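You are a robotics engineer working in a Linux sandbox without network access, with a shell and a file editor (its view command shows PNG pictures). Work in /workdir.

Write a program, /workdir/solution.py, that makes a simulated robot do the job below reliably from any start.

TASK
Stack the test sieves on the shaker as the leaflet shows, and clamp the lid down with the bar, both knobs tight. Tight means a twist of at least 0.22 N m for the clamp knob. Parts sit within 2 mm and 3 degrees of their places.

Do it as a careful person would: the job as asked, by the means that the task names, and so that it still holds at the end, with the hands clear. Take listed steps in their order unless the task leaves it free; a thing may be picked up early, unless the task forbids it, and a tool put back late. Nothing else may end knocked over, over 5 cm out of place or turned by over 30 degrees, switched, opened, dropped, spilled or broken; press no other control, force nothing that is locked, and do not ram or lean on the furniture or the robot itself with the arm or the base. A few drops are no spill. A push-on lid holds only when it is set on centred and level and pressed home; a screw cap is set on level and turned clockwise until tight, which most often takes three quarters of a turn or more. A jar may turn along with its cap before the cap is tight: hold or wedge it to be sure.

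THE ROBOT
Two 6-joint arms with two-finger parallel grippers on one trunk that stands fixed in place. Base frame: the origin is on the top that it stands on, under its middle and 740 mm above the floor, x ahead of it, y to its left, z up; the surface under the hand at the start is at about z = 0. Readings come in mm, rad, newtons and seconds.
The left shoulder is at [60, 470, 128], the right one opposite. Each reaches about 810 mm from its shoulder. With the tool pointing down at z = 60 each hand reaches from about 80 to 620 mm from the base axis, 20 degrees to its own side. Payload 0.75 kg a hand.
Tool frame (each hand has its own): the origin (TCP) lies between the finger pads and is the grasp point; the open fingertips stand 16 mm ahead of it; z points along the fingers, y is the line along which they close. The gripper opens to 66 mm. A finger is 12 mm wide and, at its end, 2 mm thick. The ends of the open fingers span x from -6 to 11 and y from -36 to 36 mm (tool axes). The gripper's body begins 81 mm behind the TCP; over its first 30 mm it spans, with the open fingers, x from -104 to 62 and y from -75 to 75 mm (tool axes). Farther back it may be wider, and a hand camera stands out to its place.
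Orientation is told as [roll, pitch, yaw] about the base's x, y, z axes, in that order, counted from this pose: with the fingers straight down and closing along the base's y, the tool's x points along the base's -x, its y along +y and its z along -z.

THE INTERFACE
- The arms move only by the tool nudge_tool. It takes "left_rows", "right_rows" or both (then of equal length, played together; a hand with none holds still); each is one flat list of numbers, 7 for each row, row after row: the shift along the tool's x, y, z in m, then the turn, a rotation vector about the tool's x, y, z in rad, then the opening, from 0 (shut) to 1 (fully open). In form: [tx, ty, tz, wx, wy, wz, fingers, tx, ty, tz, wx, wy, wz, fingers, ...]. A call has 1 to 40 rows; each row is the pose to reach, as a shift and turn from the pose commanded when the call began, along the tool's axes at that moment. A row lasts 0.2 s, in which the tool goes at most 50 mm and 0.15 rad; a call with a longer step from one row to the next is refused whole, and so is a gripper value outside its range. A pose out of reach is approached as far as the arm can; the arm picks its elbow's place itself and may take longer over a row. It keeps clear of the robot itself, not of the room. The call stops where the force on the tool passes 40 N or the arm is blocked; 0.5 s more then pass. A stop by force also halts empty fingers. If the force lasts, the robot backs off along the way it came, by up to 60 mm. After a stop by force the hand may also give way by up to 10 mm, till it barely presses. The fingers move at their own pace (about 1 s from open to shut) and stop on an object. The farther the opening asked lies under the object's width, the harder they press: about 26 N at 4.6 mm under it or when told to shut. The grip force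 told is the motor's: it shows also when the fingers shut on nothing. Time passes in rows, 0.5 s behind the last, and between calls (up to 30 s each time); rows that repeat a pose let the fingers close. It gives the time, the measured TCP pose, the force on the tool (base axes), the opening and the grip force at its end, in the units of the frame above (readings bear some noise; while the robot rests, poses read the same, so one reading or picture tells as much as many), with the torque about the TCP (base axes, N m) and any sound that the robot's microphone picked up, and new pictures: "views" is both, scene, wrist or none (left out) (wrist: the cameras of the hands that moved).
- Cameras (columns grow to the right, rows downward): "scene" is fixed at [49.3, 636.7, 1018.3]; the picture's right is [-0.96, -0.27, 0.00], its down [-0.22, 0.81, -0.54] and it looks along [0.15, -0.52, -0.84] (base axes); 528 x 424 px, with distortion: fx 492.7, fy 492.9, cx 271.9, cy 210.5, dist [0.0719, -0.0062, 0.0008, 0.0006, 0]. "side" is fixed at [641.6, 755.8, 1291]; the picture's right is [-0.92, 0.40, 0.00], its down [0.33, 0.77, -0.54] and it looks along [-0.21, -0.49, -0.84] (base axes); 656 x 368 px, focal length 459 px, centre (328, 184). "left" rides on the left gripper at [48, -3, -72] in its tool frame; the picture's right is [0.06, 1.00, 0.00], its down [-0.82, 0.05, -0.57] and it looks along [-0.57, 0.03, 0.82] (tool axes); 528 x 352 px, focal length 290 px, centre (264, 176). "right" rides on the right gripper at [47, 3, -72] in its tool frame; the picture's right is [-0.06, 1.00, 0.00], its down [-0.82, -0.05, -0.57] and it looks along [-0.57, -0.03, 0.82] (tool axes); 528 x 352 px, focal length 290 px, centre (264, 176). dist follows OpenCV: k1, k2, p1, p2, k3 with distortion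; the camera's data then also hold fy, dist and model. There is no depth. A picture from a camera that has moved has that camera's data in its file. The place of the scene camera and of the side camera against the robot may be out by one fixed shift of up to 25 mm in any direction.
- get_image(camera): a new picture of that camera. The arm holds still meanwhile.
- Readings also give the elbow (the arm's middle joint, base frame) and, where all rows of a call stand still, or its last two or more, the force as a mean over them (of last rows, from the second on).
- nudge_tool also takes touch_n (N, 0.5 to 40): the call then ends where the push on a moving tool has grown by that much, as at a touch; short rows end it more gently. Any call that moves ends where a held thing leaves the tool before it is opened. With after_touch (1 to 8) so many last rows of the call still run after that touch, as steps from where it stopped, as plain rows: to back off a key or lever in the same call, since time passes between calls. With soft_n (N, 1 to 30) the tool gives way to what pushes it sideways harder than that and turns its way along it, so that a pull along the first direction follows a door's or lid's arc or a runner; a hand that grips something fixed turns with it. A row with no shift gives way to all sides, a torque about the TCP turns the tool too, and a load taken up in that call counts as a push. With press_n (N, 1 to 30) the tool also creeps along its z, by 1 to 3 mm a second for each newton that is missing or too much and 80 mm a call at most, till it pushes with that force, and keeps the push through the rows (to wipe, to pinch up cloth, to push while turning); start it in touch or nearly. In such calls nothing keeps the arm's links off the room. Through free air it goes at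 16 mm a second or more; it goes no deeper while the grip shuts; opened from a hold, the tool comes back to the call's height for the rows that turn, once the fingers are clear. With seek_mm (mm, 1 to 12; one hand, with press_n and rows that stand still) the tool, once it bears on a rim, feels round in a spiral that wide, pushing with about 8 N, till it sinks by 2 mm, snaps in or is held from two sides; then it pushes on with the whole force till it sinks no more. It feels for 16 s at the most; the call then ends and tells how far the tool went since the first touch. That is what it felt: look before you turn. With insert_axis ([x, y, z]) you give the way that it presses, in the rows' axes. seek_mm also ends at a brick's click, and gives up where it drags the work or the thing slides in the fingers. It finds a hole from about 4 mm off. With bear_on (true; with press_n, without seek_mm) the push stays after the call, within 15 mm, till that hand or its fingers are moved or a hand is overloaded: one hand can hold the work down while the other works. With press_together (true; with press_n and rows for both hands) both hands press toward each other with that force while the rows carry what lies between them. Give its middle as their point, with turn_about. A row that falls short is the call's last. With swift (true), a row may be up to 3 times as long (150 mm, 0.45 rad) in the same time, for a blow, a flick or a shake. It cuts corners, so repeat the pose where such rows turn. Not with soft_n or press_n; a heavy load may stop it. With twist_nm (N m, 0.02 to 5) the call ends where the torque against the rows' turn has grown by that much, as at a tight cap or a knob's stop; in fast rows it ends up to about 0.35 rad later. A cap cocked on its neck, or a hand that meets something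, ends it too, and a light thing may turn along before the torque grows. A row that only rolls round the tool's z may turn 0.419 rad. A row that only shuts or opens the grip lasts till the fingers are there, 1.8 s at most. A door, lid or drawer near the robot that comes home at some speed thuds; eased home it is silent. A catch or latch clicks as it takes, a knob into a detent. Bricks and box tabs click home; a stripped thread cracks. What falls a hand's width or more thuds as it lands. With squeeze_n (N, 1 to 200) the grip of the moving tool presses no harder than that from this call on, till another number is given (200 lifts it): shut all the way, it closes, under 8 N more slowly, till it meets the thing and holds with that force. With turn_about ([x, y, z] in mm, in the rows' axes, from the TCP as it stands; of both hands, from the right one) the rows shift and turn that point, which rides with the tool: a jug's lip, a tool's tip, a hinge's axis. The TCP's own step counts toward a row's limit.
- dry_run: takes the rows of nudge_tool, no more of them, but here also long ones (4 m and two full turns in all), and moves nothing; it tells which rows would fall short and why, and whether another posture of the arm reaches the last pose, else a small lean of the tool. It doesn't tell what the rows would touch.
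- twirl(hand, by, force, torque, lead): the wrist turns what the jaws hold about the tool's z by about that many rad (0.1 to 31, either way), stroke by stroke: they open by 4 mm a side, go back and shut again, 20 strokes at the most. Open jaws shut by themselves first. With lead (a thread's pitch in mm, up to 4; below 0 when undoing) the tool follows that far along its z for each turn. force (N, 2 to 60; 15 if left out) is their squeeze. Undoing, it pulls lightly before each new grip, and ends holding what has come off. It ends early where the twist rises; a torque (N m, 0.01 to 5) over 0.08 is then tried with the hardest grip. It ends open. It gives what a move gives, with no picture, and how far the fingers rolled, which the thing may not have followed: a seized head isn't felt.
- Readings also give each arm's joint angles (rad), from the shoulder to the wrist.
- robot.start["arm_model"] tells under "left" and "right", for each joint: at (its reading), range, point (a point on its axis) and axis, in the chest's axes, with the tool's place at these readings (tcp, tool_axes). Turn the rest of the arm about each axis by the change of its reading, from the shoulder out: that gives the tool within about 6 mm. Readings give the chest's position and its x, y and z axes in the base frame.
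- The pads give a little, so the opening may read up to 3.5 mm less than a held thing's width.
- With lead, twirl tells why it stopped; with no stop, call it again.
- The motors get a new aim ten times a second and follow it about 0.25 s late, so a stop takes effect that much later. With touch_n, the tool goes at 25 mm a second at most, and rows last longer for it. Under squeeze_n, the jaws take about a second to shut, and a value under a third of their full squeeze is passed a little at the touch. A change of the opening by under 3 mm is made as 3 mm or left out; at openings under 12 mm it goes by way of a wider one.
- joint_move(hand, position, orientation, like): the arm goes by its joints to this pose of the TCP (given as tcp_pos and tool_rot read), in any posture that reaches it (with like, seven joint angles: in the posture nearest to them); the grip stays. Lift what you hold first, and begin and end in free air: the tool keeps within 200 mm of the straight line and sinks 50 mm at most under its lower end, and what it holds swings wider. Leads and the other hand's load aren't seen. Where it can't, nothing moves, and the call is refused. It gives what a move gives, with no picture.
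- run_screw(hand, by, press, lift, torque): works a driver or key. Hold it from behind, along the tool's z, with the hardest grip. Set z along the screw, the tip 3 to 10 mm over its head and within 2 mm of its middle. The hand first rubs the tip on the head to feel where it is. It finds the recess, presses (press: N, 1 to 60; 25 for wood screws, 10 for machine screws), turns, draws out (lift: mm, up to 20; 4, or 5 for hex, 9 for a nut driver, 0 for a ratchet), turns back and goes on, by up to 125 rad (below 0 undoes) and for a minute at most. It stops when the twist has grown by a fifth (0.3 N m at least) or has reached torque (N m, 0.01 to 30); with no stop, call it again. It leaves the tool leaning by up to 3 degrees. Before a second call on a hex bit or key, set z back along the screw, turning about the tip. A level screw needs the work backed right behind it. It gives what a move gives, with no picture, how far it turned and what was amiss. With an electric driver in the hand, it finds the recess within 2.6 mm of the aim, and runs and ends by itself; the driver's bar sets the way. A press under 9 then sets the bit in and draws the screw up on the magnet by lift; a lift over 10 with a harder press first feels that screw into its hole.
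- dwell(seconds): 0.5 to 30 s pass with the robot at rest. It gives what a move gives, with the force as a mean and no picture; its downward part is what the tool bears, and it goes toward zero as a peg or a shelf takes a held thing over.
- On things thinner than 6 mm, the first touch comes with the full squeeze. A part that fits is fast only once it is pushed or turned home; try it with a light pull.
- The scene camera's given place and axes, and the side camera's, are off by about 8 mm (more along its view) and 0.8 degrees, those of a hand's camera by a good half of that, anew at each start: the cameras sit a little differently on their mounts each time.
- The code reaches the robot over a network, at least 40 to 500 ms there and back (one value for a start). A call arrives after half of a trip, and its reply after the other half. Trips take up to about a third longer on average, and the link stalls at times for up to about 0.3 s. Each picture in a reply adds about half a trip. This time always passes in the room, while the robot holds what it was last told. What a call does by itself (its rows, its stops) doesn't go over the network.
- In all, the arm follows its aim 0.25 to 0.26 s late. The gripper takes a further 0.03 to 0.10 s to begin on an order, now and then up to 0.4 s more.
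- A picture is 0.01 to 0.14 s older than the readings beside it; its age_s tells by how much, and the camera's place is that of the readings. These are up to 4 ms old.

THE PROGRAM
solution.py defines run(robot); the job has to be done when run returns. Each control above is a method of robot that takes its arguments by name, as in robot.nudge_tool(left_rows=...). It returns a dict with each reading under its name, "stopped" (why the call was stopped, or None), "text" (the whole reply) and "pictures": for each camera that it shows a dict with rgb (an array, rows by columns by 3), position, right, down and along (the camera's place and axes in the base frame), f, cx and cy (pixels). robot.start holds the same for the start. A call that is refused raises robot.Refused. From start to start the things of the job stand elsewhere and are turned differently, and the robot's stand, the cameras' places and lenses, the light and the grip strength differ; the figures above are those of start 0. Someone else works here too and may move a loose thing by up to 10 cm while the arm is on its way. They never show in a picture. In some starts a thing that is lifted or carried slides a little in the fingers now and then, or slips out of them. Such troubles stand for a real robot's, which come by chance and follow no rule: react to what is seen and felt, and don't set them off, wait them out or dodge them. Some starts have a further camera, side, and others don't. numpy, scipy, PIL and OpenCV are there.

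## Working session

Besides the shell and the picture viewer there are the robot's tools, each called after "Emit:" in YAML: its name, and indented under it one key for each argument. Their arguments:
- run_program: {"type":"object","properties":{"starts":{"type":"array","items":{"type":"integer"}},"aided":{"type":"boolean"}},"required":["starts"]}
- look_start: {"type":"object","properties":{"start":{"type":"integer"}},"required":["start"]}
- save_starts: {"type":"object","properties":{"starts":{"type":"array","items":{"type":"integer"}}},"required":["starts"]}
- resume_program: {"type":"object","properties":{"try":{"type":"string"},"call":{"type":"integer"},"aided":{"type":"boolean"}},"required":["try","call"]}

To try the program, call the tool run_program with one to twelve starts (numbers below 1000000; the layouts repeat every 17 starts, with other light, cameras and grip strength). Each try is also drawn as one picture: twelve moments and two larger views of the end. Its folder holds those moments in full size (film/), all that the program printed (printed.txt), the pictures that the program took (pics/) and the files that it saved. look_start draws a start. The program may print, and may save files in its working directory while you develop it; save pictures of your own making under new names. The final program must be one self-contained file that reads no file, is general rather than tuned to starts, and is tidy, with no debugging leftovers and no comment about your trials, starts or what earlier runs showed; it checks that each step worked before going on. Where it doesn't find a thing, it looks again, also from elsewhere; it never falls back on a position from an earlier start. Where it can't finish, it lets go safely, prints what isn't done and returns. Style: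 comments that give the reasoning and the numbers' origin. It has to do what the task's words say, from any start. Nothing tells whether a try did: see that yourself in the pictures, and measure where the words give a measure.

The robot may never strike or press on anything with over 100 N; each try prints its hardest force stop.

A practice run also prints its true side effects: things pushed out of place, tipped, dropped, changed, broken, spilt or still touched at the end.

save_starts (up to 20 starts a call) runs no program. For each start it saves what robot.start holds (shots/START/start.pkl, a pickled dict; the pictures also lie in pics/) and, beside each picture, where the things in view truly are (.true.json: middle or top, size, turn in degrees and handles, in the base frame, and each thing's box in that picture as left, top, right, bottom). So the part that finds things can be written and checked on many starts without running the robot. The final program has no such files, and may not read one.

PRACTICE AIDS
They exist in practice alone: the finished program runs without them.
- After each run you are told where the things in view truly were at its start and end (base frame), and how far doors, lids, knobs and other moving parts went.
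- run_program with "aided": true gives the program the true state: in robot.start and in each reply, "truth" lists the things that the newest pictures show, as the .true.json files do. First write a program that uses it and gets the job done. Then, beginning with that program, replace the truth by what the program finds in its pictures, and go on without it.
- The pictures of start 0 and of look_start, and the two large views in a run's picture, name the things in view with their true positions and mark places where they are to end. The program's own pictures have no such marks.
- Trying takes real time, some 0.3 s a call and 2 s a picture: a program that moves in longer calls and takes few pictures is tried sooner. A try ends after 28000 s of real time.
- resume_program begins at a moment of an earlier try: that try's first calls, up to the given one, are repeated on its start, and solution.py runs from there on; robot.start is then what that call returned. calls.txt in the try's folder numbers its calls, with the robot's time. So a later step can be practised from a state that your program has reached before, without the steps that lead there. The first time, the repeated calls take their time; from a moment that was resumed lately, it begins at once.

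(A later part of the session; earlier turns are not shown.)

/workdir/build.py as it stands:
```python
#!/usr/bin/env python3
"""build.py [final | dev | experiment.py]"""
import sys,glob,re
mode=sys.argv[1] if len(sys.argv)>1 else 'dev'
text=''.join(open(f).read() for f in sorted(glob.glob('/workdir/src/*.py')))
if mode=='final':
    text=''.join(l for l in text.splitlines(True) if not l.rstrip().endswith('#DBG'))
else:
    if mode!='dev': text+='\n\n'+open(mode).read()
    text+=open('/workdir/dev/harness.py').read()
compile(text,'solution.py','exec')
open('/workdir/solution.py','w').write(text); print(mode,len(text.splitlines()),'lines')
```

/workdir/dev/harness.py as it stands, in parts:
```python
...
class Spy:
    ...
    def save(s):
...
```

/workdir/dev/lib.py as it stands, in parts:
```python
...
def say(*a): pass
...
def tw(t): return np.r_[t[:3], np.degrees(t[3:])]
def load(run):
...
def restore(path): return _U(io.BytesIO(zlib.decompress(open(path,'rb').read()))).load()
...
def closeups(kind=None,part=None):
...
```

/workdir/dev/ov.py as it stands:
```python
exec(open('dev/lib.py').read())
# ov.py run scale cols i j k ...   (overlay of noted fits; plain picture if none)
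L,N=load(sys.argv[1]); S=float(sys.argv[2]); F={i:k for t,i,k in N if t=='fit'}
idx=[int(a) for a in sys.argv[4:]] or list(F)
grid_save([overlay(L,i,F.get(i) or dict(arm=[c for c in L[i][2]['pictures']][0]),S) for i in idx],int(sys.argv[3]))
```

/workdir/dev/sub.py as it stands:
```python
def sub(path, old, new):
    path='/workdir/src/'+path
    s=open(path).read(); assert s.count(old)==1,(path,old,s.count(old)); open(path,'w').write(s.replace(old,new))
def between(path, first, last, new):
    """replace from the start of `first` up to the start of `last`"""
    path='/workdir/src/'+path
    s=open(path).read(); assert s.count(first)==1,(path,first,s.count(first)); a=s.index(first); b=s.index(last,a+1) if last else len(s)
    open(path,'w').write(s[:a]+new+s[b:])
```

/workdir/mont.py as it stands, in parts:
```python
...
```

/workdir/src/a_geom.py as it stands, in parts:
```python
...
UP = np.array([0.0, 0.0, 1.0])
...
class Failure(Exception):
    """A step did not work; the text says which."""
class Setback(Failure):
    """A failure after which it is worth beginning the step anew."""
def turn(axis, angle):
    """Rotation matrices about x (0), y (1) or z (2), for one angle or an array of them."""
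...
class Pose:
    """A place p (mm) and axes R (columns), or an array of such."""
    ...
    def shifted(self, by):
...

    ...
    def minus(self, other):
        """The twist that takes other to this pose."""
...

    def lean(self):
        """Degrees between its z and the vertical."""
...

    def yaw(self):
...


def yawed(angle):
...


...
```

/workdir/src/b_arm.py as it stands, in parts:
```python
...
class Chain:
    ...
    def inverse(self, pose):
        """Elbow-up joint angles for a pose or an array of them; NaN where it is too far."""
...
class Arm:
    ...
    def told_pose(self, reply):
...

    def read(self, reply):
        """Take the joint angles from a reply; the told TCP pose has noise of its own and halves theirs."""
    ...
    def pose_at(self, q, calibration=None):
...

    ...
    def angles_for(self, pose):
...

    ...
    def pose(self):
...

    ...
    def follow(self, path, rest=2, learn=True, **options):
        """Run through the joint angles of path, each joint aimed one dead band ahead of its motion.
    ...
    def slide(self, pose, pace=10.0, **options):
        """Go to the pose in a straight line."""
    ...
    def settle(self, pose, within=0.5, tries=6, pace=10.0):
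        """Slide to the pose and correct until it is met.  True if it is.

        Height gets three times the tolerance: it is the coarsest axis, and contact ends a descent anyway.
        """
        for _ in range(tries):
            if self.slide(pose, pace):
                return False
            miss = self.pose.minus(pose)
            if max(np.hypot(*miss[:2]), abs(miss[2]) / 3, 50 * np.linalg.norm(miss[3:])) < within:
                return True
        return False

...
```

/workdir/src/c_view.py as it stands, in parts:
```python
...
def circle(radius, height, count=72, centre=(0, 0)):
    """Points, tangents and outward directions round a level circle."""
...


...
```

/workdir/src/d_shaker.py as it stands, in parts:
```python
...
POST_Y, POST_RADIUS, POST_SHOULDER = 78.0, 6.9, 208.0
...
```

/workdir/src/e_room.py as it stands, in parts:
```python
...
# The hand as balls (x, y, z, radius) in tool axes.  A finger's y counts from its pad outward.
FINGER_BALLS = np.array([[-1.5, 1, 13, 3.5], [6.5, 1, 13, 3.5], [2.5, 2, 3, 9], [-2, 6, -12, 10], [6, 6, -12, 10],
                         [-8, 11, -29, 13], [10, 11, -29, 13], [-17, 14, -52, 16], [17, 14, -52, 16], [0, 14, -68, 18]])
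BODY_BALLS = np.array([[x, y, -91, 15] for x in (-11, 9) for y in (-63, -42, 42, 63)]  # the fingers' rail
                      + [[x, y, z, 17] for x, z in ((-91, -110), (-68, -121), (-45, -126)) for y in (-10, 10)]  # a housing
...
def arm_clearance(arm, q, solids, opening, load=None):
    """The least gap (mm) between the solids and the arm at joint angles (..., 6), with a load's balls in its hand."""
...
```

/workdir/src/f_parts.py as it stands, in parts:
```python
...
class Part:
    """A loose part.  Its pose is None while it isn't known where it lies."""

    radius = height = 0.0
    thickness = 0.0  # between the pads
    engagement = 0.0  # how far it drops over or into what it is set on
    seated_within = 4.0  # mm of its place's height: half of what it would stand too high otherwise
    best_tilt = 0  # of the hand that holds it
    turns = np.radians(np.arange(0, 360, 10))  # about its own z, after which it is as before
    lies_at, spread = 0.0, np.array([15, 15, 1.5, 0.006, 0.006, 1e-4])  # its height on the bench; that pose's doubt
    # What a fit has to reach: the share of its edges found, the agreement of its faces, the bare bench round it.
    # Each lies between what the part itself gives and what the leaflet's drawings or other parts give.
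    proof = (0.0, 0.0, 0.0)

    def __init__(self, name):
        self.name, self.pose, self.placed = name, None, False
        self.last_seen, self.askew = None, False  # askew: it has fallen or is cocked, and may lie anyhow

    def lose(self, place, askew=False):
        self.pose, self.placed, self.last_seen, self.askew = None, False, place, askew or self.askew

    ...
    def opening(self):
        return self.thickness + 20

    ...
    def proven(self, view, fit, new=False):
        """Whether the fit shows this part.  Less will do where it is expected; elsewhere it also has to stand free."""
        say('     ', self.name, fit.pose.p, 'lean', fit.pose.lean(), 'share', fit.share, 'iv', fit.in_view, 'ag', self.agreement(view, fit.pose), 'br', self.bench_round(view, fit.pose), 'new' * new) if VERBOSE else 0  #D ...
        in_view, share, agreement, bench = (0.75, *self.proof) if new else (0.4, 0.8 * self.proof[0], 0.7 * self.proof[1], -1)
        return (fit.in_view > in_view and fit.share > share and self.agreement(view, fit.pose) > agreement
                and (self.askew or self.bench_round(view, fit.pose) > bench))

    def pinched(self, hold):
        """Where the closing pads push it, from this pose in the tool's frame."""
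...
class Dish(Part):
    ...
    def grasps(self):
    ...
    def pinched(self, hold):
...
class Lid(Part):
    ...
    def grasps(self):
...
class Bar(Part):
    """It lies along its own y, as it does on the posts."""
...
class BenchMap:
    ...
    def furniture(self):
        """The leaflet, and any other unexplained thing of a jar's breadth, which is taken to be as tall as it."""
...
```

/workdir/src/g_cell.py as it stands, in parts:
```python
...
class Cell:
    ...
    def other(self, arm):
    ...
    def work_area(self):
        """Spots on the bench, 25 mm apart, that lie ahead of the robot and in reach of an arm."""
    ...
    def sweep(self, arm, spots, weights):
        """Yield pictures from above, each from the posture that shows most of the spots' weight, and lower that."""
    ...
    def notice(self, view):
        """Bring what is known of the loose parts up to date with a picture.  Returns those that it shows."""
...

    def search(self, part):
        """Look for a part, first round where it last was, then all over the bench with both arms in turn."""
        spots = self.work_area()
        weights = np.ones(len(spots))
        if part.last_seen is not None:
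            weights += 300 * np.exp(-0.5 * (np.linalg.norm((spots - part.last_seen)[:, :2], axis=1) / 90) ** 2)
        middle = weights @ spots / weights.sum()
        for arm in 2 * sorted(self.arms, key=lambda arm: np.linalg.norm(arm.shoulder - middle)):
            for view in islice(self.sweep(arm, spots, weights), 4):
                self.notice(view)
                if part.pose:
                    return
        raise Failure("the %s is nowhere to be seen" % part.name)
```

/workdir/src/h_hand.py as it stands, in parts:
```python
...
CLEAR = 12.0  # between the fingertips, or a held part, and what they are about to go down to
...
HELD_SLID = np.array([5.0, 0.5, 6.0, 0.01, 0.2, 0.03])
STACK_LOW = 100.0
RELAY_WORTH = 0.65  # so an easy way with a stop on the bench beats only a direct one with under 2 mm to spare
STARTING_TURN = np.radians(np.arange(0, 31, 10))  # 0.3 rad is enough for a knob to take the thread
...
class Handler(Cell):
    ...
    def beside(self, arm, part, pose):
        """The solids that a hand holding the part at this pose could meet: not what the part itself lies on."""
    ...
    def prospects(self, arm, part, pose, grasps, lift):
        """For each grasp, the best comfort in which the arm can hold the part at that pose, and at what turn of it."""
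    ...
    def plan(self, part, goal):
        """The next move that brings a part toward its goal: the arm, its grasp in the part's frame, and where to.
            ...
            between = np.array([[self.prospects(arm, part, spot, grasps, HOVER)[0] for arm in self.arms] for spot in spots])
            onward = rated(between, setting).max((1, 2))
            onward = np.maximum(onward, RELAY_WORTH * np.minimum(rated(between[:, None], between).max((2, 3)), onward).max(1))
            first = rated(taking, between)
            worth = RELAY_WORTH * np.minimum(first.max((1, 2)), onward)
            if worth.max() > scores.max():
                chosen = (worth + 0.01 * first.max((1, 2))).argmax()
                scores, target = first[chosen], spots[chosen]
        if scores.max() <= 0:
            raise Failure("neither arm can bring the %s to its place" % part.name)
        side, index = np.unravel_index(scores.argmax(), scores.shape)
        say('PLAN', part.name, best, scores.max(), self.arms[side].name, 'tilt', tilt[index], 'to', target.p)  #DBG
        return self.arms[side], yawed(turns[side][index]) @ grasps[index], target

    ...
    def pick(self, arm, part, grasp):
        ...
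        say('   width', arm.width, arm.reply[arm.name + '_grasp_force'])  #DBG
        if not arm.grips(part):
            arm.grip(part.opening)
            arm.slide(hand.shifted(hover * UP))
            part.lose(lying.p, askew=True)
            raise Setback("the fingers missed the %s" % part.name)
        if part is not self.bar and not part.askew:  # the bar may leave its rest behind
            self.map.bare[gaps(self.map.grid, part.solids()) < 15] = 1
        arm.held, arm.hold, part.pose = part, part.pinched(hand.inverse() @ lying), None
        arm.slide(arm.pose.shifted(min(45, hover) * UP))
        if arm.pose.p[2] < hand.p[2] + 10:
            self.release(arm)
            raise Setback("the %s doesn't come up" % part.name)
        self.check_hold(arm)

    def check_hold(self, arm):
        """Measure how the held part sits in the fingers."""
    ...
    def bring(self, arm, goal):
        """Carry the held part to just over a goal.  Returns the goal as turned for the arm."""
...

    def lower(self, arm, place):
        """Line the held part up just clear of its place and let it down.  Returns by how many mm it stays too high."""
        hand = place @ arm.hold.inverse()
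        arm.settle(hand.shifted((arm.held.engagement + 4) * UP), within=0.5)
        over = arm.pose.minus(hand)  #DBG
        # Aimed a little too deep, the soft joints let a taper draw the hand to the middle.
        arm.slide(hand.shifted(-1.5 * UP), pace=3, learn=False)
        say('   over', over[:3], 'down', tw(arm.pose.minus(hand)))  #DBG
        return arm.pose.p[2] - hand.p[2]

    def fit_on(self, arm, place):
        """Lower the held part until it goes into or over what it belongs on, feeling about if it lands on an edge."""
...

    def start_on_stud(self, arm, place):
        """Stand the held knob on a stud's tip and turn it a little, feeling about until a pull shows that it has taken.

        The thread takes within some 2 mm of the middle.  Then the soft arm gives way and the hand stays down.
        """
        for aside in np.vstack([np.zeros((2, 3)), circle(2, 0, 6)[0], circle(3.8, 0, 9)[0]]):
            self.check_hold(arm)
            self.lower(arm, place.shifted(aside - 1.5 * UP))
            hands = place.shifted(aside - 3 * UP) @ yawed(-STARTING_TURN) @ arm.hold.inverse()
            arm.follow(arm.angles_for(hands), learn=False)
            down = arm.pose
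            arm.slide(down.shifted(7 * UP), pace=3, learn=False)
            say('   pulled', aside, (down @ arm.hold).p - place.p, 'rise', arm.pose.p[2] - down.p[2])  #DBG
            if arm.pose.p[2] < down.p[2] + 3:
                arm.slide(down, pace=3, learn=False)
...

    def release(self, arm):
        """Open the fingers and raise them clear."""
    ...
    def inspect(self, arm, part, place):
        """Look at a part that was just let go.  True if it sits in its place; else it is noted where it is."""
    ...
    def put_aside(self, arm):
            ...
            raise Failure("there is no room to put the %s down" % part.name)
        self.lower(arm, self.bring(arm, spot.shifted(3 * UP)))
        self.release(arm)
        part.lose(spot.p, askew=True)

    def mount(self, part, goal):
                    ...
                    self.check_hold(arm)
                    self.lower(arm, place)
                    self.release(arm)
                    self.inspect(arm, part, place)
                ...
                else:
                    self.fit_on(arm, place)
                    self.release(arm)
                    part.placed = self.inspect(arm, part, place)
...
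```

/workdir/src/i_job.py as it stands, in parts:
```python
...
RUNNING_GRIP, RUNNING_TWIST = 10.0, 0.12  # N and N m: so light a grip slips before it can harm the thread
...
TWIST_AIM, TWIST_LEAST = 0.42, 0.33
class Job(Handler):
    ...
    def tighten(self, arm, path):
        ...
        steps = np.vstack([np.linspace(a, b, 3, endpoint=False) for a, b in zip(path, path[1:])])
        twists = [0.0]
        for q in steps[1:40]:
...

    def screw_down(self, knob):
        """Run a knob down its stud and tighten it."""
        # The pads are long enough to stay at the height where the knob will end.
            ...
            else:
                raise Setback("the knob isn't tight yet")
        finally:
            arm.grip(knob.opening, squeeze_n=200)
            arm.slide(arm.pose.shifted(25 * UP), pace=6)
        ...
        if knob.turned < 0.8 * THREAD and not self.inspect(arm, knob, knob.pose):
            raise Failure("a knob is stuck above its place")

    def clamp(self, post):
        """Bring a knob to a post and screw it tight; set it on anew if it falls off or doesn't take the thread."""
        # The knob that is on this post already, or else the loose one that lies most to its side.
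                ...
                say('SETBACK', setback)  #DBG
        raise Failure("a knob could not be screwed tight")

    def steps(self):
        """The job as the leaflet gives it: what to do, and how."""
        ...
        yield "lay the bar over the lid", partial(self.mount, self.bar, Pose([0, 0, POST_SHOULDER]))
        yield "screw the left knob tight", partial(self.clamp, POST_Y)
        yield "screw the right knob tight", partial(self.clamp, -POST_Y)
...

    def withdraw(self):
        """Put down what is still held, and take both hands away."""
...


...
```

```bash
cd /workdir && cat > tmp/q6.py <<'E'
exec(open('dev/lib.py').read())
for r in closeups(None,'bar'):
    P=Pose(*r['pose']); T=r['truth']
    if P.p[2]>150 and T: print(r['run'],r['i'],r['arm'],r['kind'],'est',P.p,'yaw %.2f'%((np.degrees(P.yaw())+90)%180-90),'lean %.1f'%P.lean(),T['centre'],T['yaw'],T['tilt'])
E
python tmp/q6.py | cut -c1-150; grep -h 'over.*down' runs/02[346]*/say.txt | awk '{ if ($0 ~ /over \[[^]]*2[2-7]\.[0-9]*\]/) print }' | cut -c1-100 | wc -l
```

```text
023_start1 317 right hold est [ -0.34  -0.24 238.85] yaw -0.20 lean 0.1 [327.0, -30.0, 244.0] -90.0 0
023_start1 326 right inspect est [  0.83   0.39 208.24] yaw 0.01 lean 0.2 [329.0, -29.0, 214.0] -90.0 0
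023_start4 306 right hold est [  0.39  -0.75 239.23] yaw 0.12 lean 0.3 [328.0, -81.0, 244.0] 90.0 0
023_start4 313 right inspect est [ -0.07  -0.18 208.25] yaw -0.16 lean 0.0 [327.0, -80.0, 214.0] 90.0 0
023_start5 318 right hold est [  0.47   0.5  238.16] yaw -0.20 lean 0.2 [329.0, 22.0, 243.0] 90.0 1
023_start5 323 right inspect est [  0.62  -0.03 208.3 ] yaw 0.06 lean 0.2 [329.0, 21.0, 214.0] 90.0 0
023_start7 347 left hold est [ -0.52  -1.39 239.62] yaw 0.15 lean 0.2 [327.0, 117.0, 245.0] -90.0 0
023_start7 352 left inspect est [  0.05  -0.26 208.23] yaw 0.08 lean 0.1 [328.0, 119.0, 214.0] -90.0 0
024_start11 366 left hold est [ -2.86   0.38 240.88] yaw 0.01 lean 0.5 [275.0, 120.0, 246.0] -90.0 1
024_start11 374 left inspect est [  0.21   0.02 208.32] yaw 0.21 lean 0.1 [278.0, 120.0, 214.0] -90.0 0
024_start12 291 right hold est [  0.25  -0.29 240.1 ] yaw -0.06 lean 0.4 [328.0, 21.0, 246.0] -90.0 1
024_start12 297 right inspect est [  0.24   0.64 208.15] yaw -0.15 lean 0.2 [328.0, 21.0, 214.0] -90.0 0
024_start13 344 left hold est [ -0.25   0.4  241.03] yaw -0.13 lean 0.2 [327.0, 120.0, 247.0] 90.0 1
024_start13 350 left inspect est [ -0.54   0.37 208.23] yaw -0.12 lean 0.1 [327.0, 121.0, 214.0] 90.0 0
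024_start3 424 left hold est [ -0.9    1.88 242.19] yaw 0.02 lean 0.1 [327.0, 122.0, 248.0] -90.0 0
024_start3 429 left inspect est [  0.18  -0.72 208.19] yaw 0.06 lean 0.2 [328.0, 119.0, 214.0] -90.0 0
024_start6 425 left hold est [ -1.76  -1.88 236.73] yaw -0.08 lean 0.1 [326.0, 115.0, 242.0] -90.0 1
024_start6 433 left hold est [ -0.22  -1.47 242.15] yaw -0.06 lean 2.3 [328.0, 115.0, 248.0] -90.0 2
024_start6 438 left hold est [ -0.49   0.56 240.69] yaw -0.11 lean 2.1 [327.0, 117.0, 246.0] -90.0 2
024_start6 444 left hold est [  1.92  -0.95 241.21] yaw 0.17 lean 2.1 [330.0, 116.0, 247.0] -90.0 2
024_start6 452 left inspect est [  0.36   0.44 207.76] yaw 0.08 lean 0.3 [328.0, 119.0, 214.0] -90.0 0
024_start8 288 right hold est [  0.08  -0.74 239.5 ] yaw -0.07 lean 0.4 [278.0, -29.0, 245.0] -90.0 1
024_start8 297 right inspect est [  0.47  -0.11 207.89] yaw -0.06 lean 0.3 [279.0, -29.0, 214.0] -90.0 0
024_start9 405 left hold est [ -0.08   0.75 244.19] yaw 0.12 lean 0.3 [328.0, 119.0, 250.0] 90.0 0
024_start9 412 left inspect est [ -0.16  -0.17 208.33] yaw 0.34 lean 0.1 [328.0, 119.0, 214.0] 90.0 0
026_start19 365 right hold est [ -0.77  -0.31 237.88] yaw -0.44 lean 0.1 [328.0, 21.0, 244.0] 90.0 1
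026_start19 374 right hold est [ -1.01  -0.93 244.19] yaw 0.04 lean 2.0 [327.0, 21.0, 249.0] 90.0 1
026_start19 379 right hold est [  0.75   1.25 240.36] yaw -0.14 lean 2.1 [329.0, 24.0, 246.0] 90.0 1
026_start19 388 right hold est [  1.21   1.   234.7 ] yaw -0.03 lean 1.4 [329.0, 24.0, 240.0] 90.0 1
026_start19 396 right hold est [ -1.94  -0.95 244.44] yaw 0.46 lean 2.2 [326.0, 22.0, 251.0] 91.0 1
026_start19 402 right hold est [ -2.62  -1.   243.09] yaw 0.10 lean 1.9 [325.0, 22.0, 249.0] 90.0 1
026_start19 412 right inspect est [  0.02  -0.23 207.87] yaw 0.08 lean 0.3 [328.0, 21.0, 214.0] 90.0 0
026_start20 384 left hold est [ -0.03   0.23 240.76] yaw 0.20 lean 0.3 [328.0, 118.0, 246.0] 90.0 0
026_start20 393 left hold est [ -0.9    0.43 243.8 ] yaw 0.20 lean 2.6 [327.0, 118.0, 249.0] 90.0 2
026_start20 398 left hold est [ -0.34  -0.32 241.22] yaw -0.24 lean 2.3 [327.0, 117.0, 247.0] 90.0 2
026_start20 402 left hold est [  1.58  -0.75 241.27] yaw -0.19 lean 2.1 [329.0, 117.0, 247.0] 90.0 2
026_start20 408 left inspect est [ -0.35   0.37 208.16] yaw -0.22 lean 0.1 [328.0, 119.0, 214.0] 90.0 0
026_start26 358 left hold est [ -2.98   1.32 246.17] yaw 0.07 lean 0.6 [325.0, 117.0, 252.0] 90.0 1
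026_start26 364 left hold est [  0.66   0.06 241.3 ] yaw -0.05 lean 2.0 [328.0, 116.0, 247.0] 90.0 2
026_start26 369 left hold est [ -0.12  -1.47 239.96] yaw 0.26 lean 2.1 [328.0, 115.0, 246.0] 90.0 2
026_start26 378 left hold est [  0.28   1.08 242.2 ] yaw -0.05 lean 2.1 [328.0, 117.0, 248.0] 90.0 2
026_start26 384 left hold est [  0.63   0.11 241.47] yaw -0.11 lean 2.5 [328.0, 117.0, 247.0] 90.0 2
026_start26 388 left hold est [ -0.4   -0.89 239.97] yaw 0.52 lean 2.0 [327.0, 116.0, 246.0] 90.0 2
026_start27 402 left hold est [  0.26  -0.5  239.95] yaw 0.09 lean 0.3 [329.0, 116.0, 247.0] 90.0 1
026_start27 408 left hold est [ -2.65   2.01 241.29] yaw 0.13 lean 2.0 [326.0, 119.0, 248.0] 90.0 2
026_start27 417 left hold est [ -0.36  -1.29 240.04] yaw 0.21 lean 2.2 [328.0, 115.0, 247.0] 90.0 2
026_start27 422 left hold est [  1.56   0.43 239.58] yaw -0.21 lean 2.2 [330.0, 117.0, 246.0] 90.0 2
026_start27 431 left inspect est [ -0.33   0.37 207.36] yaw -0.03 lean 0.3 [328.0, 119.0, 214.0] 90.0 0
026_start33 337 left hold est [ -1.32   0.21 241.32] yaw -0.11 lean 0.5 [327.0, 121.0, 246.0] 90.0 1
026_start33 345 left inspect est [  0.26   0.93 208.34] yaw -0.14 lean 0.1 [328.0, 120.0, 214.0] 90.0 0
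40
```

```bash
cd /workdir && python dev/ov.py 026_start26 1.0 2 358 364 369 384
```

```text
(no output)
```

View /workdir/tmp/a.png

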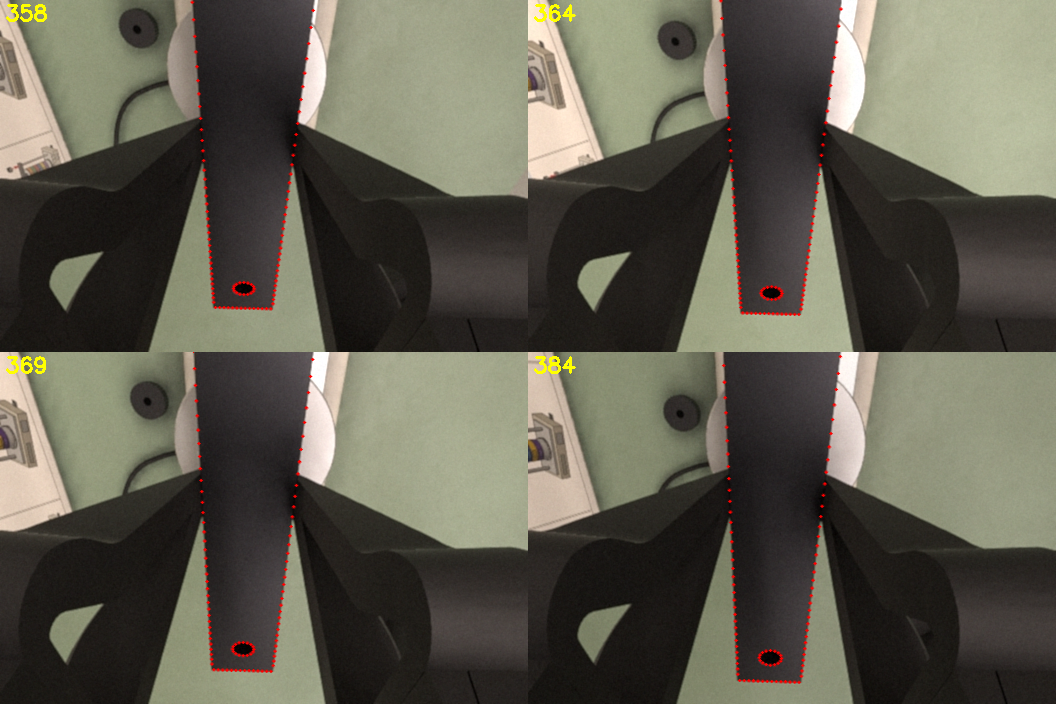

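```bash
cd /workdir && cat > tmp/q7.py <<'E'
exec(open('dev/lib.py').read())
f=sorted(glob.glob('runs/026_start32/ckpt_*.z'),key=lambda s:int(s.split('_')[-1][:-2]))[-1]; c=restore(f); b=c.bar
print(b.pose.p,np.degrees(b.pose.yaw()),b.pose.lean(),b.askew)
for a in c.arms:
    print(a.name,c.prospects(a,b,b.pose,b.grasps(),65)[0],c.prospects(a,b,Pose([0,0,208]),b.grasps(),42)[0])
a=c.arms[1]; hands=b.pose@yawed(b.turns)@b.grasps()[0]; q=a.angles_for(hands); print(q)
for s in c.beside(a,b,b.pose):
    g=arm_clearance(a,q,[s],b.opening)
    if g.min()<25: print(type(s).__name__,getattr(s,'place',None),s.top,g)
from PIL import Image
m=c.map; P=c.furniture[0]; im=np.dstack([np.where(P.distance<0,255,m.bare*120),m.bare*200,(m.explained*150)]).astype('uint8')[::-1,::-1]
Image.fromarray(cv2.resize(im[50:290,10:330],None,fx=3,fy=3,interpolation=0)).save('tmp/a.png')
E
python tmp/q7.py
```

```text
[  68.74 -158.58   -2.42] 99.52840503100414 5.079807100314492 False
left [-104.53 -104.53 -104.53 -104.53 -104.53 -104.53 -104.53] [-104.53 -104.53 -104.53 -104.53    1.37   10.17   10.19]
right [-10.13  -8.72  -8.81  -8.18  -7.81  -7.22  -6.83] [-104.53    7.98   10.1    10.2    10.21   10.28   10.29]
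[[ 0.72  0.51  1.58 -0.08  1.17 -2.65]
 [ 0.72  0.52  1.56 -0.08  1.18  0.48]]
Prism [0.0, 0.0] 42.0 [-7.03 -7.03]
Prism [0.0, 0.0] -20.0 [17.33 17.31]
```

View /workdir/tmp/a.png

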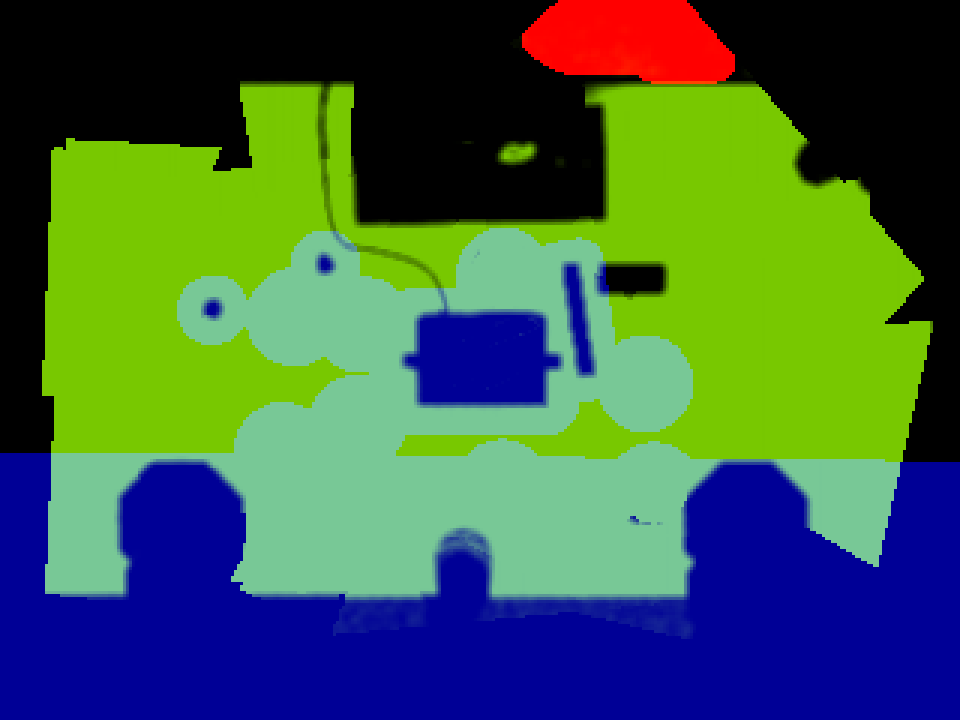

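```bash
cd /workdir && grep -n BODY_HALF src/d_shaker.py | head -3; grep -h 'STROKE\|stroke\|twists\|^  *-*0\.\|!!' runs/026_start20/say.txt | cut -c1-200 | sed 's/(the readings.*//; s/nudge_tool stopped//' | tail -32; python - <<'E'
exec(open('/workdir/dev/lib.py').read())
L,N=load('026_start20')
for i in list(range(575,584))+list(range(712,730)):
    n,k,o=L[i]
    if 'left_force' in o: print(i,n,len(k.get('left_rows',[]))//7,o['left_tcp_pos'],o['left_force'],o['left_ft_torque'],o['left_width'],o['left_grasp_force'])
E
```

```text
10:BODY_HALF = (72.0, 112.0)
[451]    stroke 10.5 None 34.3 [ 0.18 -0.03 -0.49] 0.08
[458]    stroke 15.75 None 34.3 [-0.55  0.21 -0.49] 0.1
[465]    stroke 21.0 None 34.3 [-0.15  0.32 -0.96] 0.09
[472]    stroke 26.25 None 34.3 [-0.46  0.12 -1.02] 0.05
[479]    stroke 31.5 None 34.3 [-0.68  0.43 -1.94] 0.05
[487]    stroke 36.75 None 34.3 [ 0.19 -0.17 -0.44] 0.09
[493]    !!  in row 7 (left hand): the torque grew by the amount asked; the commanded pose is now the measured one []
[493]    stroke 37.5 stopped in row 7 (le 34.3 [-0.07 -0.33 -0.39] -0.25
[523]    twists [0.   0.15 0.12 0.07 0.24 0.2  0.23 0.25 0.27 0.29 0.3  0.36 0.43 0.42]
[554] STROKE left 43 tilt 0.0 [1.   0.6  0.63 0.04 1.9  2.58] [ 1.    0.6   0.63  0.04  1.9  -2.67]
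[566]    stroke 5.25 None 33.5 [ 0.07  0.07 -2.82] 0.14
[574]    stroke 10.5 None 33.5 [ 1.08 -0.62 -3.38] 0.09
[581]    !!  in row 7 (left hand): the force on the tool passed its limit at 40 N 
[581]    stroke 13.88 stopped in row 7 (le 33.8 [ 0.2   0.24 -3.75] -0.07
[610]    twists [ 0.    0.04 -0.08  0.09  0.03  0.07  0.02  0.09  0.01  0.05  0.01  0.03  0.05]
[616]    stroke 19.12 None 34.3 [-0.03 -0.01 -0.8 ] 0.04
[624]    stroke 24.38 None 34.3 [ 0.26 -0.15  0.18] 0.01
[631]    stroke 29.62 None 34.3 [ 0.11  0.19 -1.01] 0.02
[639]    stroke 34.88 None 34.3 [ 0.48 -0.21  0.05] 0.08
[645]    !!  in row 21 (left hand): the torque grew by the amount asked; the commanded pose is now the measured one []
[645]    stroke 37.38 stopped in row 21 (l 34.3 [ 0.29 -0.47 -0.91] -0.24
[715]    !!  in row 3 (left hand): the force on the tool passed its limit at 40 N 
[721]    !!  in row 3 (left hand): the force on the tool passed its limit at 40 N 
[723]    !!  in row 3 (left hand): the force on the tool passed its limit at 40 N 
[725]    !!  in row 3 (left hand): the force on the tool passed its limit at 40 N 
[727]    !!  in row 3 (left hand): the force on the tool passed its limit at 40 N 
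[728]    twists [ 0.    0.13  0.2   0.15  0.17  0.23  0.16  0.15  0.2  -0.    0.16  0.27  0.23  0.28  0.33  0.4   0.35  0.36  0.39  0.25  0.29  0.32  0.16  0.14  0.2   0.26  0.35  0.34  0.29  0.11  0.
  0.03  0.   -0.04 -0.1 ]
[730] STROKE left 43 tilt 0.0 [0.78 0.06 1.44 0.04 1.62 2.61] [ 0.78  0.06  1.44  0.04  1.62 -2.64]
[741]    !!  in row 3 (left hand): the torque grew by the amount asked; the commanded pose is now the measured one []
[741]    stroke 37.5 stopped in row 3 (le 35.4 [-0.06  0.46 -0.24] -0.13
[756]    twists [0.   0.42 0.4  0.42 0.39 0.44 0.41]
575 nudge_tool 3 [323.9, 42.2, 244.9] [-8.4, 13.4, -10.1] [-0.3, -0.13, -0.01] 55.6 0.2
576 nudge_tool 22 [324.9, 40.8, 242.0] [-13.1, 20.4, -12.3] [-0.22, -0.23, 0.01] 55.6 0.0
577 nudge_tool 23 [324.8, 40.7, 243.4] [4.1, -8.5, 2.7] [-0.25, -0.06, -0.02] 55.6 0.0
578 nudge_tool 6 [324.6, 40.7, 241.8] [8.4, -14.4, 6.8] [0.31, 0.08, 0.01] 55.6 0.1
579 nudge_tool 3 [324.5, 41.0, 239.4] [-7.4, 10.2, -8.0] [-0.28, -0.29, 0.06] 33.2 8.4
580 nudge_tool 22 [324.4, 41.8, 240.6] [-15.1, 21.8, -28.0] [-0.43, -0.24, 0.05] 33.8 9.4
581 nudge_tool 23 [324.6, 41.5, 240.4] [0.6, -0.7, 0.8] [-0.09, -0.02, -0.07] 33.8 9.7
582 nudge_tool 3 [324.9, 41.4, 238.4] [4.8, -6.8, 4.2] [0.15, 0.13, -0.09] 55.6 0.0
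583 nudge_tool 22 [323.8, 42.3, 248.9] [14.1, -20.8, 11.1] [0.34, 0.12, 0.03] 55.6 0.1
712 dwell 0 [315.9, 39.2, 245.2] [5.6, -17.1, 13.8] [0.49, 0.32, 0.1] 32.1 21.0
713 nudge_tool 3 [315.2, 39.7, 245.0] [-12.3, 11.8, -8.8] [-0.3, -0.23, 0.21] 31.6 21.4
714 dwell 0 [315.2, 39.7, 245.1] [-16.7, 16.4, -14.6] [-0.41, -0.23, 0.2] 31.6 21.0
715 nudge_tool 3 [314.7, 39.7, 245.0] [11.3, -19.5, 17.2] [0.46, 0.28, -0.08] 31.1 21.6
716 dwell 0 [314.7, 39.8, 245.0] [9.8, -17.5, 16.1] [0.31, 0.2, -0.05] 31.1 21.0
717 nudge_tool 3 [313.7, 40.3, 245.3] [-16.7, 16.5, -12.2] [-0.34, -0.22, 0.4] 30.5 21.0
718 dwell 0 [313.7, 40.3, 245.3] [-16.5, 14.5, -11.1] [-0.37, -0.18, 0.36] 30.5 21.2
719 nudge_tool 3 [313.2, 40.5, 245.3] [0.3, -9.6, 11.6] [0.39, 0.29, 0.24] 30.2 21.0
720 dwell 0 [313.1, 40.5, 245.3] [3.2, -14.3, 14.3] [0.53, 0.33, 0.15] 30.2 21.3
721 nudge_tool 3 [312.6, 40.6, 245.2] [10.3, -16.0, 16.4] [0.09, 0.08, 0.03] 30.0 20.8
722 dwell 0 [312.6, 40.7, 245.2] [8.7, -15.2, 13.4] [0.39, 0.22, 0.01] 30.0 21.0
723 nudge_tool 3 [311.8, 41.0, 245.1] [10.3, -17.9, 16.7] [0.41, 0.21, -0.05] 29.7 20.9
724 dwell 0 [311.8, 41.0, 245.1] [9.8, -17.5, 15.5] [0.38, 0.21, -0.02] 29.7 20.6
725 nudge_tool 3 [309.1, 41.8, 244.3] [9.0, -15.3, 16.2] [0.42, 0.13, -0.09] 26.7 21.5
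726 dwell 0 [309.1, 41.8, 244.3] [7.4, -14.4, 14.5] [0.33, 0.16, -0.06] 26.5 20.9
727 nudge_tool 3 [307.9, 42.8, 244.1] [10.4, -17.8, 16.9] [0.4, 0.19, -0.11] 24.8 20.2
728 dwell 0 [307.9, 42.8, 244.1] [9.7, -16.4, 15.0] [0.38, 0.14, -0.12] 24.6 21.0
729 nudge_tool 3 [308.1, 42.4, 243.8] [6.6, -11.7, 7.5] [0.23, 0.23, -0.11] 55.6 0.0
```

```bash
cd /workdir && cat > tmp/q8.py <<'E'
"""knob yaw at engagement and at the end, with the twists read"""
exec(open('dev/lib.py').read())
import re
for d in sys.argv[1:]:
    run=os.path.basename(d.rstrip('/')); txt=open(d+'/say.txt').read()
    if 'pulled' not in txt: continue
    L,N=pickle.load(open(d+'/log.pkl','rb'))
    tw_=[(int(a),np.array(b.split(),float)) for a,b in re.findall(r'\[(\d+)\]\s+twists \[([^\]]*)\]',txt)]
    for m in re.finditer(r'\[(\d+)\]\s+pulled.*rise (\S+)',txt):
        if float(m[2])>3: continue
        i=max(j for t,j,k in N if t=='fit' and j<int(m[1])); K=[t for t in L[i][2]['truth'] if t['name']=='clamp knob' and t['centre'][2]>236]
        k=max(K,key=lambda t:t['centre'][2]); seen=[(j,t['yaw']) for j in range(i+1,len(L)) if L[j][0]=='get_image' for t in L[j][2].get('truth') or [] if t['name']=='clamp knob' and abs(t['centre'][1]-k['centre'][1])<10 and 225<t['centre'][2]<240]
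        print(run,i,k['centre'],k['yaw'],'later',[(j,(k['yaw']-y)%360) for j,y in seen][-1:],'force',L[i-1][2]['left_grasp_force']+L[i-1][2]['right_grasp_force'])
    print('   ',[(a,len(b),np.convolve(b,[.5,.5],'valid').max().round(2)) for a,b in tw_])
E
python tmp/q8.py runs/026*; ls runs/026_start20; tail -5 runs/026_start20/calls.txt | cut -c1-300
```

```text
026_start19 429 [329.0, 98.0, 253.0] 168.0 later [(537, 41.0)] force 33.5
026_start19 537 [328.0, -58.0, 257.0] -166.0 later [] force 32.4
    [(516, 8, np.float64(0.44)), (629, 7, np.float64(0.43)), (662, 9, np.float64(0.43))]
026_start20 422 [327.0, 200.0, 249.0] 87.0 later [(543, 25.0)] force 21.400000000000002
026_start20 543 [329.0, 39.0, 245.0] 137.0 later [] force 21.0
    [(523, 14, np.float64(0.42)), (610, 13, np.float64(0.06)), (728, 40, np.float64(0.38)), (756, 7, np.float64(0.42))]
026_start27 446 [330.0, 198.0, 251.0] -159.0 later [(569, 28.0)] force 32.0
026_start27 569 [330.0, 41.0, 251.0] -115.0 later [] force 31.7
    [(550, 17, np.float64(0.42)), (645, 13, np.float64(0.08)), (700, 8, np.float64(0.44)), (725, 5, np.float64(0.45))]
026_start33 359 [329.0, 199.0, 252.0] -75.0 later [(462, 26.0)] force 33.4
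026_start33 462 [329.0, 42.0, 251.0] 121.0 later [] force 32.800000000000004
    [(446, 9, np.float64(0.44)), (589, 14, np.float64(0.44)), (624, 10, np.float64(0.45))]
calls.txt
ckpt_111.z
ckpt_135.z
ckpt_156.z
ckpt_199.z
ckpt_240.z
ckpt_269.z
ckpt_294.z
ckpt_343.z
ckpt_408.z
ckpt_433.z
ckpt_525.z
ckpt_554.z
ckpt_730.z
ckpt_758.z
ckpt_87.z
film
film.png
log.pkl
pics
printed.txt
say.txt
solution.py
755 1731.5 s nudge_tool
756 1732.6 s dwell
757 1734.3 s nudge_tool
758 1736.9 s nudge_tool
759 1741.0 s nudge_tool
```

```bash
cd /workdir && python - <<'E'
exec(open('/workdir/dev/sub.py').read())
between('e_room.py','FINGER_BALLS = ','BODY_BALLS','''FINGER_BALLS = np.array([[x, radius - 0.5, z, radius] for z, radius, ends in (
    (13, 2.5, (-2, 7)), (3, 4.5, (-2.5, 7)), (-11, 6.5, (-5, 8)), (-25, 9, (-7, 9)), (-39, 11, (-10, 11)),
    (-53, 13.5, (-15, 15)), (-68, 16, (0,))) for x in ends])
''')
sub('f_parts.py','''        self.last_seen, self.askew = None, False  # askew: it has fallen or is cocked, and may lie anyhow
''','''        self.last_seen, self.askew = None, False  # askew: it has fallen or is cocked, and may lie anyhow
        self.strictness = 1.0  # the part of the proof that is asked for
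        self.gape = 20.0  # by how much the fingers open wider than it is thick
''')
sub('f_parts.py','return self.thickness + 20','return self.thickness + self.gape')
sub('f_parts.py','''        in_view, share, agreement, bench = (0.75, *self.proof) if new else (0.4, 0.8 * self.proof[0], 0.7 * self.proof[1], -1)
''','''        in_view, share, agreement, bench = (self.strictness * np.array([0.75, *self.proof]) if new else
                                            (0.4, 0.8 * self.proof[0], 0.7 * self.proof[1], -1))
''')
between('g_cell.py','    def search(self, part):',None,'''    def search(self, part):
        """Look for a part, first round where it last was, then all over the bench with both arms in turn.

        If that fails, a fair likeness will do: the hand looks at it closely before it grasps.
        """
        spots = self.work_area()
        for strictness in (1.0, 0.8):
            weights = np.ones(len(spots))
            if part.last_seen is not None:
                weights += 300 * np.exp(-0.5 * (np.linalg.norm((spots - part.last_seen)[:, :2], axis=1) / 90) ** 2)
            middle = weights @ spots / weights.sum()
            for arm in 2 * sorted(self.arms, key=lambda arm: np.linalg.norm(arm.shoulder - middle)):
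                for view in islice(self.sweep(arm, spots, weights), 4):
                    part.strictness = strictness
                    self.notice(view)
                    part.strictness = 1.0
                    if part.pose:
                        return
        raise Failure("the %s is nowhere to be seen" % part.name)
''')
sub('h_hand.py','''        if scores.max() <= 0:
            raise''','''        if scores.max() <= 0 and part.gape > NARROW_GAPE:
            part.gape = NARROW_GAPE
            return self.plan(part, goal)
        if scores.max() <= 0:
            raise''')
sub('h_hand.py','STACK_LOW = 100.0\n','NARROW_GAPE = 9.0  # for a part that lies hard by something: the hand finds its place to about 2 mm\nSTACK_LOW = 100.0\n')
between('h_hand.py','    def lower(self, arm, place):','    def start_on_stud(','''    def line_up(self, arm, place):
        """Hold the part just clear of what it is to be set on.  Returns the hand's pose for when it is in its place."""
        hand = place @ arm.hold.inverse()
        arm.settle(hand.shifted((arm.held.engagement + 5) * UP), within=0.5)
        say('    over', tw(arm.pose.minus(hand)))  #DBG
        return hand

    def let_down(self, arm, hand):
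        """Lower the hand to this pose.  Returns by how many mm it stays too high."""
        # Aimed a little too deep, the soft joints let a taper draw the hand to the middle.
        arm.slide(hand.shifted(-1.5 * UP), pace=3, learn=False)
        say('    down', tw(arm.pose.minus(hand)))  #DBG
        return arm.pose.p[2] - hand.p[2]

    def nest(self, arm, place):
        """Lower the held dish or lid into the one below, feeling about if it lands on the rim."""
        for aside in np.vstack([np.zeros((2, 3)), circle(1.5, 0, 4)[0]]):
            self.check_hold(arm)
            if self.let_down(arm, self.line_up(arm, place.shifted(aside))) < 0.75 * arm.held.engagement:
                return
            arm.slide(arm.pose.shifted(CLEAR * UP), pace=4)
        raise Setback("the %s doesn't go in" % arm.held.name)

    def lay_on_posts(self, arm, place):
        """Rub the held bar over the studs' tips until its holes drop over them, and let it down.

        The holes have 1 mm of play, but the camera shows only one end, which leaves some 3 mm of doubt lengthwise.
        """
        for across in (0, 1.3, -1.3, 0):
            self.check_hold(arm)
            hand = self.line_up(arm, place.shifted([across, 0, 0]))
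            for along in (0, 1.5, 3, 4.5, 2, 0, -1.5, -3, -4.5, -6):
                if self.let_down(arm, hand.shifted([0, along, Bar.engagement - 5])) < 1.5:
                    if self.let_down(arm, Pose([*arm.pose.p[:2], hand.p[2]], hand.R)) < 5:
                        return
                    break
            arm.slide(Pose([*arm.pose.p[:2], hand.p[2] + Bar.engagement + CLEAR], hand.R), pace=4)
        raise Setback("the bar doesn't go over the studs")

''')
sub('h_hand.py','''            self.lower(arm, place.shifted(aside - 1.5 * UP))
            hands = place.shifted(aside - 3 * UP)''','''            self.let_down(arm, self.line_up(arm, place.shifted(aside)).shifted(-1.5 * UP))
            hands = place.shifted(aside - 3 * UP)''')
sub('h_hand.py','''        self.lower(arm, self.bring(arm, spot.shifted(3 * UP)))
        self.release(arm)
        part.lose(spot.p, askew=True)
''','''        place = self.bring(arm, spot)
        self.let_down(arm, self.line_up(arm, place).shifted(3 * UP))
        self.release(arm)
        self.inspect(arm, part, place)
''')
sub('h_hand.py','''                    self.lower(arm, place)
''','''                    self.let_down(arm, self.line_up(arm, place))
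''')
sub('h_hand.py','''                    self.fit_on(arm, place)
''','''                    (self.lay_on_posts if part is self.bar else self.nest)(arm, place)
''')
sub('h_hand.py','''        arm.held, arm.hold, part.pose = part, part.pinched(hand.inverse() @ lying), None
''','''        arm.held, arm.hold, part.pose, part.gape = part, part.pinched(hand.inverse() @ lying), None, Part.gape
''')
sub('f_parts.py','''        self.gape = 20.0  # by how much the fingers open wider than it is thick
''','')
sub('f_parts.py','''    thickness = 0.0  # between the pads
''','''    thickness, gape = 0.0, 20.0  # between the pads, and by how much they open wider
''')
# tightening
between('i_job.py','        twists = [0.0]','    def screw_down(','''        twists, held, first = [0.0], 0.0, arm.pose.minus(arm.pose_at(steps[0]))[:2]
        for q in steps[1:40]:
            stopped = arm.follow([q], rest=1, learn=False)
            # Once a pad slips, the hand rolls off round the knob, and no more twist is to be had.
            if stopped or np.linalg.norm(arm.pose.minus(arm.pose_at(q))[:2] - first) > 5:
                break
            torque = self.robot.dwell(seconds=0.5)[arm.name + "_ft_torque"]
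            # Only the part about the hand's own axis comes from a joint with little friction.
            twists.append(-np.dot(torque, arm.told_pose(arm.reply).R[:, 2]))
            held = max(held, np.mean(twists[-2:]))
            if held > TWIST_AIM or (len(twists) > 12 and held < RUNNING_TWIST):
                break
        say('   twists', np.round(twists, 2))  #DBG
        return held

''')
sub('i_job.py','"""Run a knob down its stud and tighten it."""','"""Run a knob down its stud and tighten it.  True if the wrist felt it to be tight."""')
sub('i_job.py','''            else:
                raise Setback("the knob isn't tight yet")
''','''            else:
                return False
''')
sub('i_job.py','''            raise Failure("a knob is stuck above its place")
''','''            raise Failure("a knob is stuck above its place")
        return True
''')
sub('i_job.py','"""Bring a knob to a post and screw it tight; set it on anew if it falls off or doesn\'t take the thread."""','"""Bring a knob to a post, unless one is on it, and screw it down.  True if it is tight."""')
sub('i_job.py','''        raise Failure("a knob could not be screwed tight")
''','''        raise Failure("a knob could not be screwed down")

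    def retighten(self):
        """Go over both knobs again, for pulling down one end of the bar may ease the other."""
        if not all([self.clamp(post) or self.clamp(post) for post in (POST_Y, -POST_Y)]):
            raise Failure("the fingers slip on a knob before its twist is sure")
''')
between('i_job.py','        yield "screw the left knob tight"','    def withdraw(','''        yield "screw the left knob down", partial(self.clamp, POST_Y)
        yield "screw the right knob down", partial(self.clamp, -POST_Y)
        yield "make sure that both knobs are tight", self.retighten

''')
E
grep -n 'self.lower\|fit_on' src/*; sed -i 's/\.gape = NARROW/.gape = NARROW/' src/h_hand.py; ./build.py dev
cat > tmp/q7.py <<'E'
exec(open('dev/lib.py').read())
f=sorted(glob.glob('runs/026_start32/ckpt_*.z'),key=lambda s:int(s.split('_')[-1][:-2]))[-1]; c=restore(f); b=c.bar
for b.gape in (20,9): print(c.prospects(c.arms[1],b,b.pose,b.grasps(),65)[0])
E
python tmp/q7.py
```

```text
dev 2036 lines
[-3.1  -2.86 -2.18 -1.91 -2.19 -3.62 -3.22]
[1.34 2.6  3.16 2.76 1.97 1.9  2.2 ]
```

```bash
cd /workdir && sed -i 's/Bar.engagement - 5\])) < 1.5:/Bar.engagement - 5])) < 2.5:/' src/h_hand.py && ./build.py dev
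```

```text
dev 2036 lines
```

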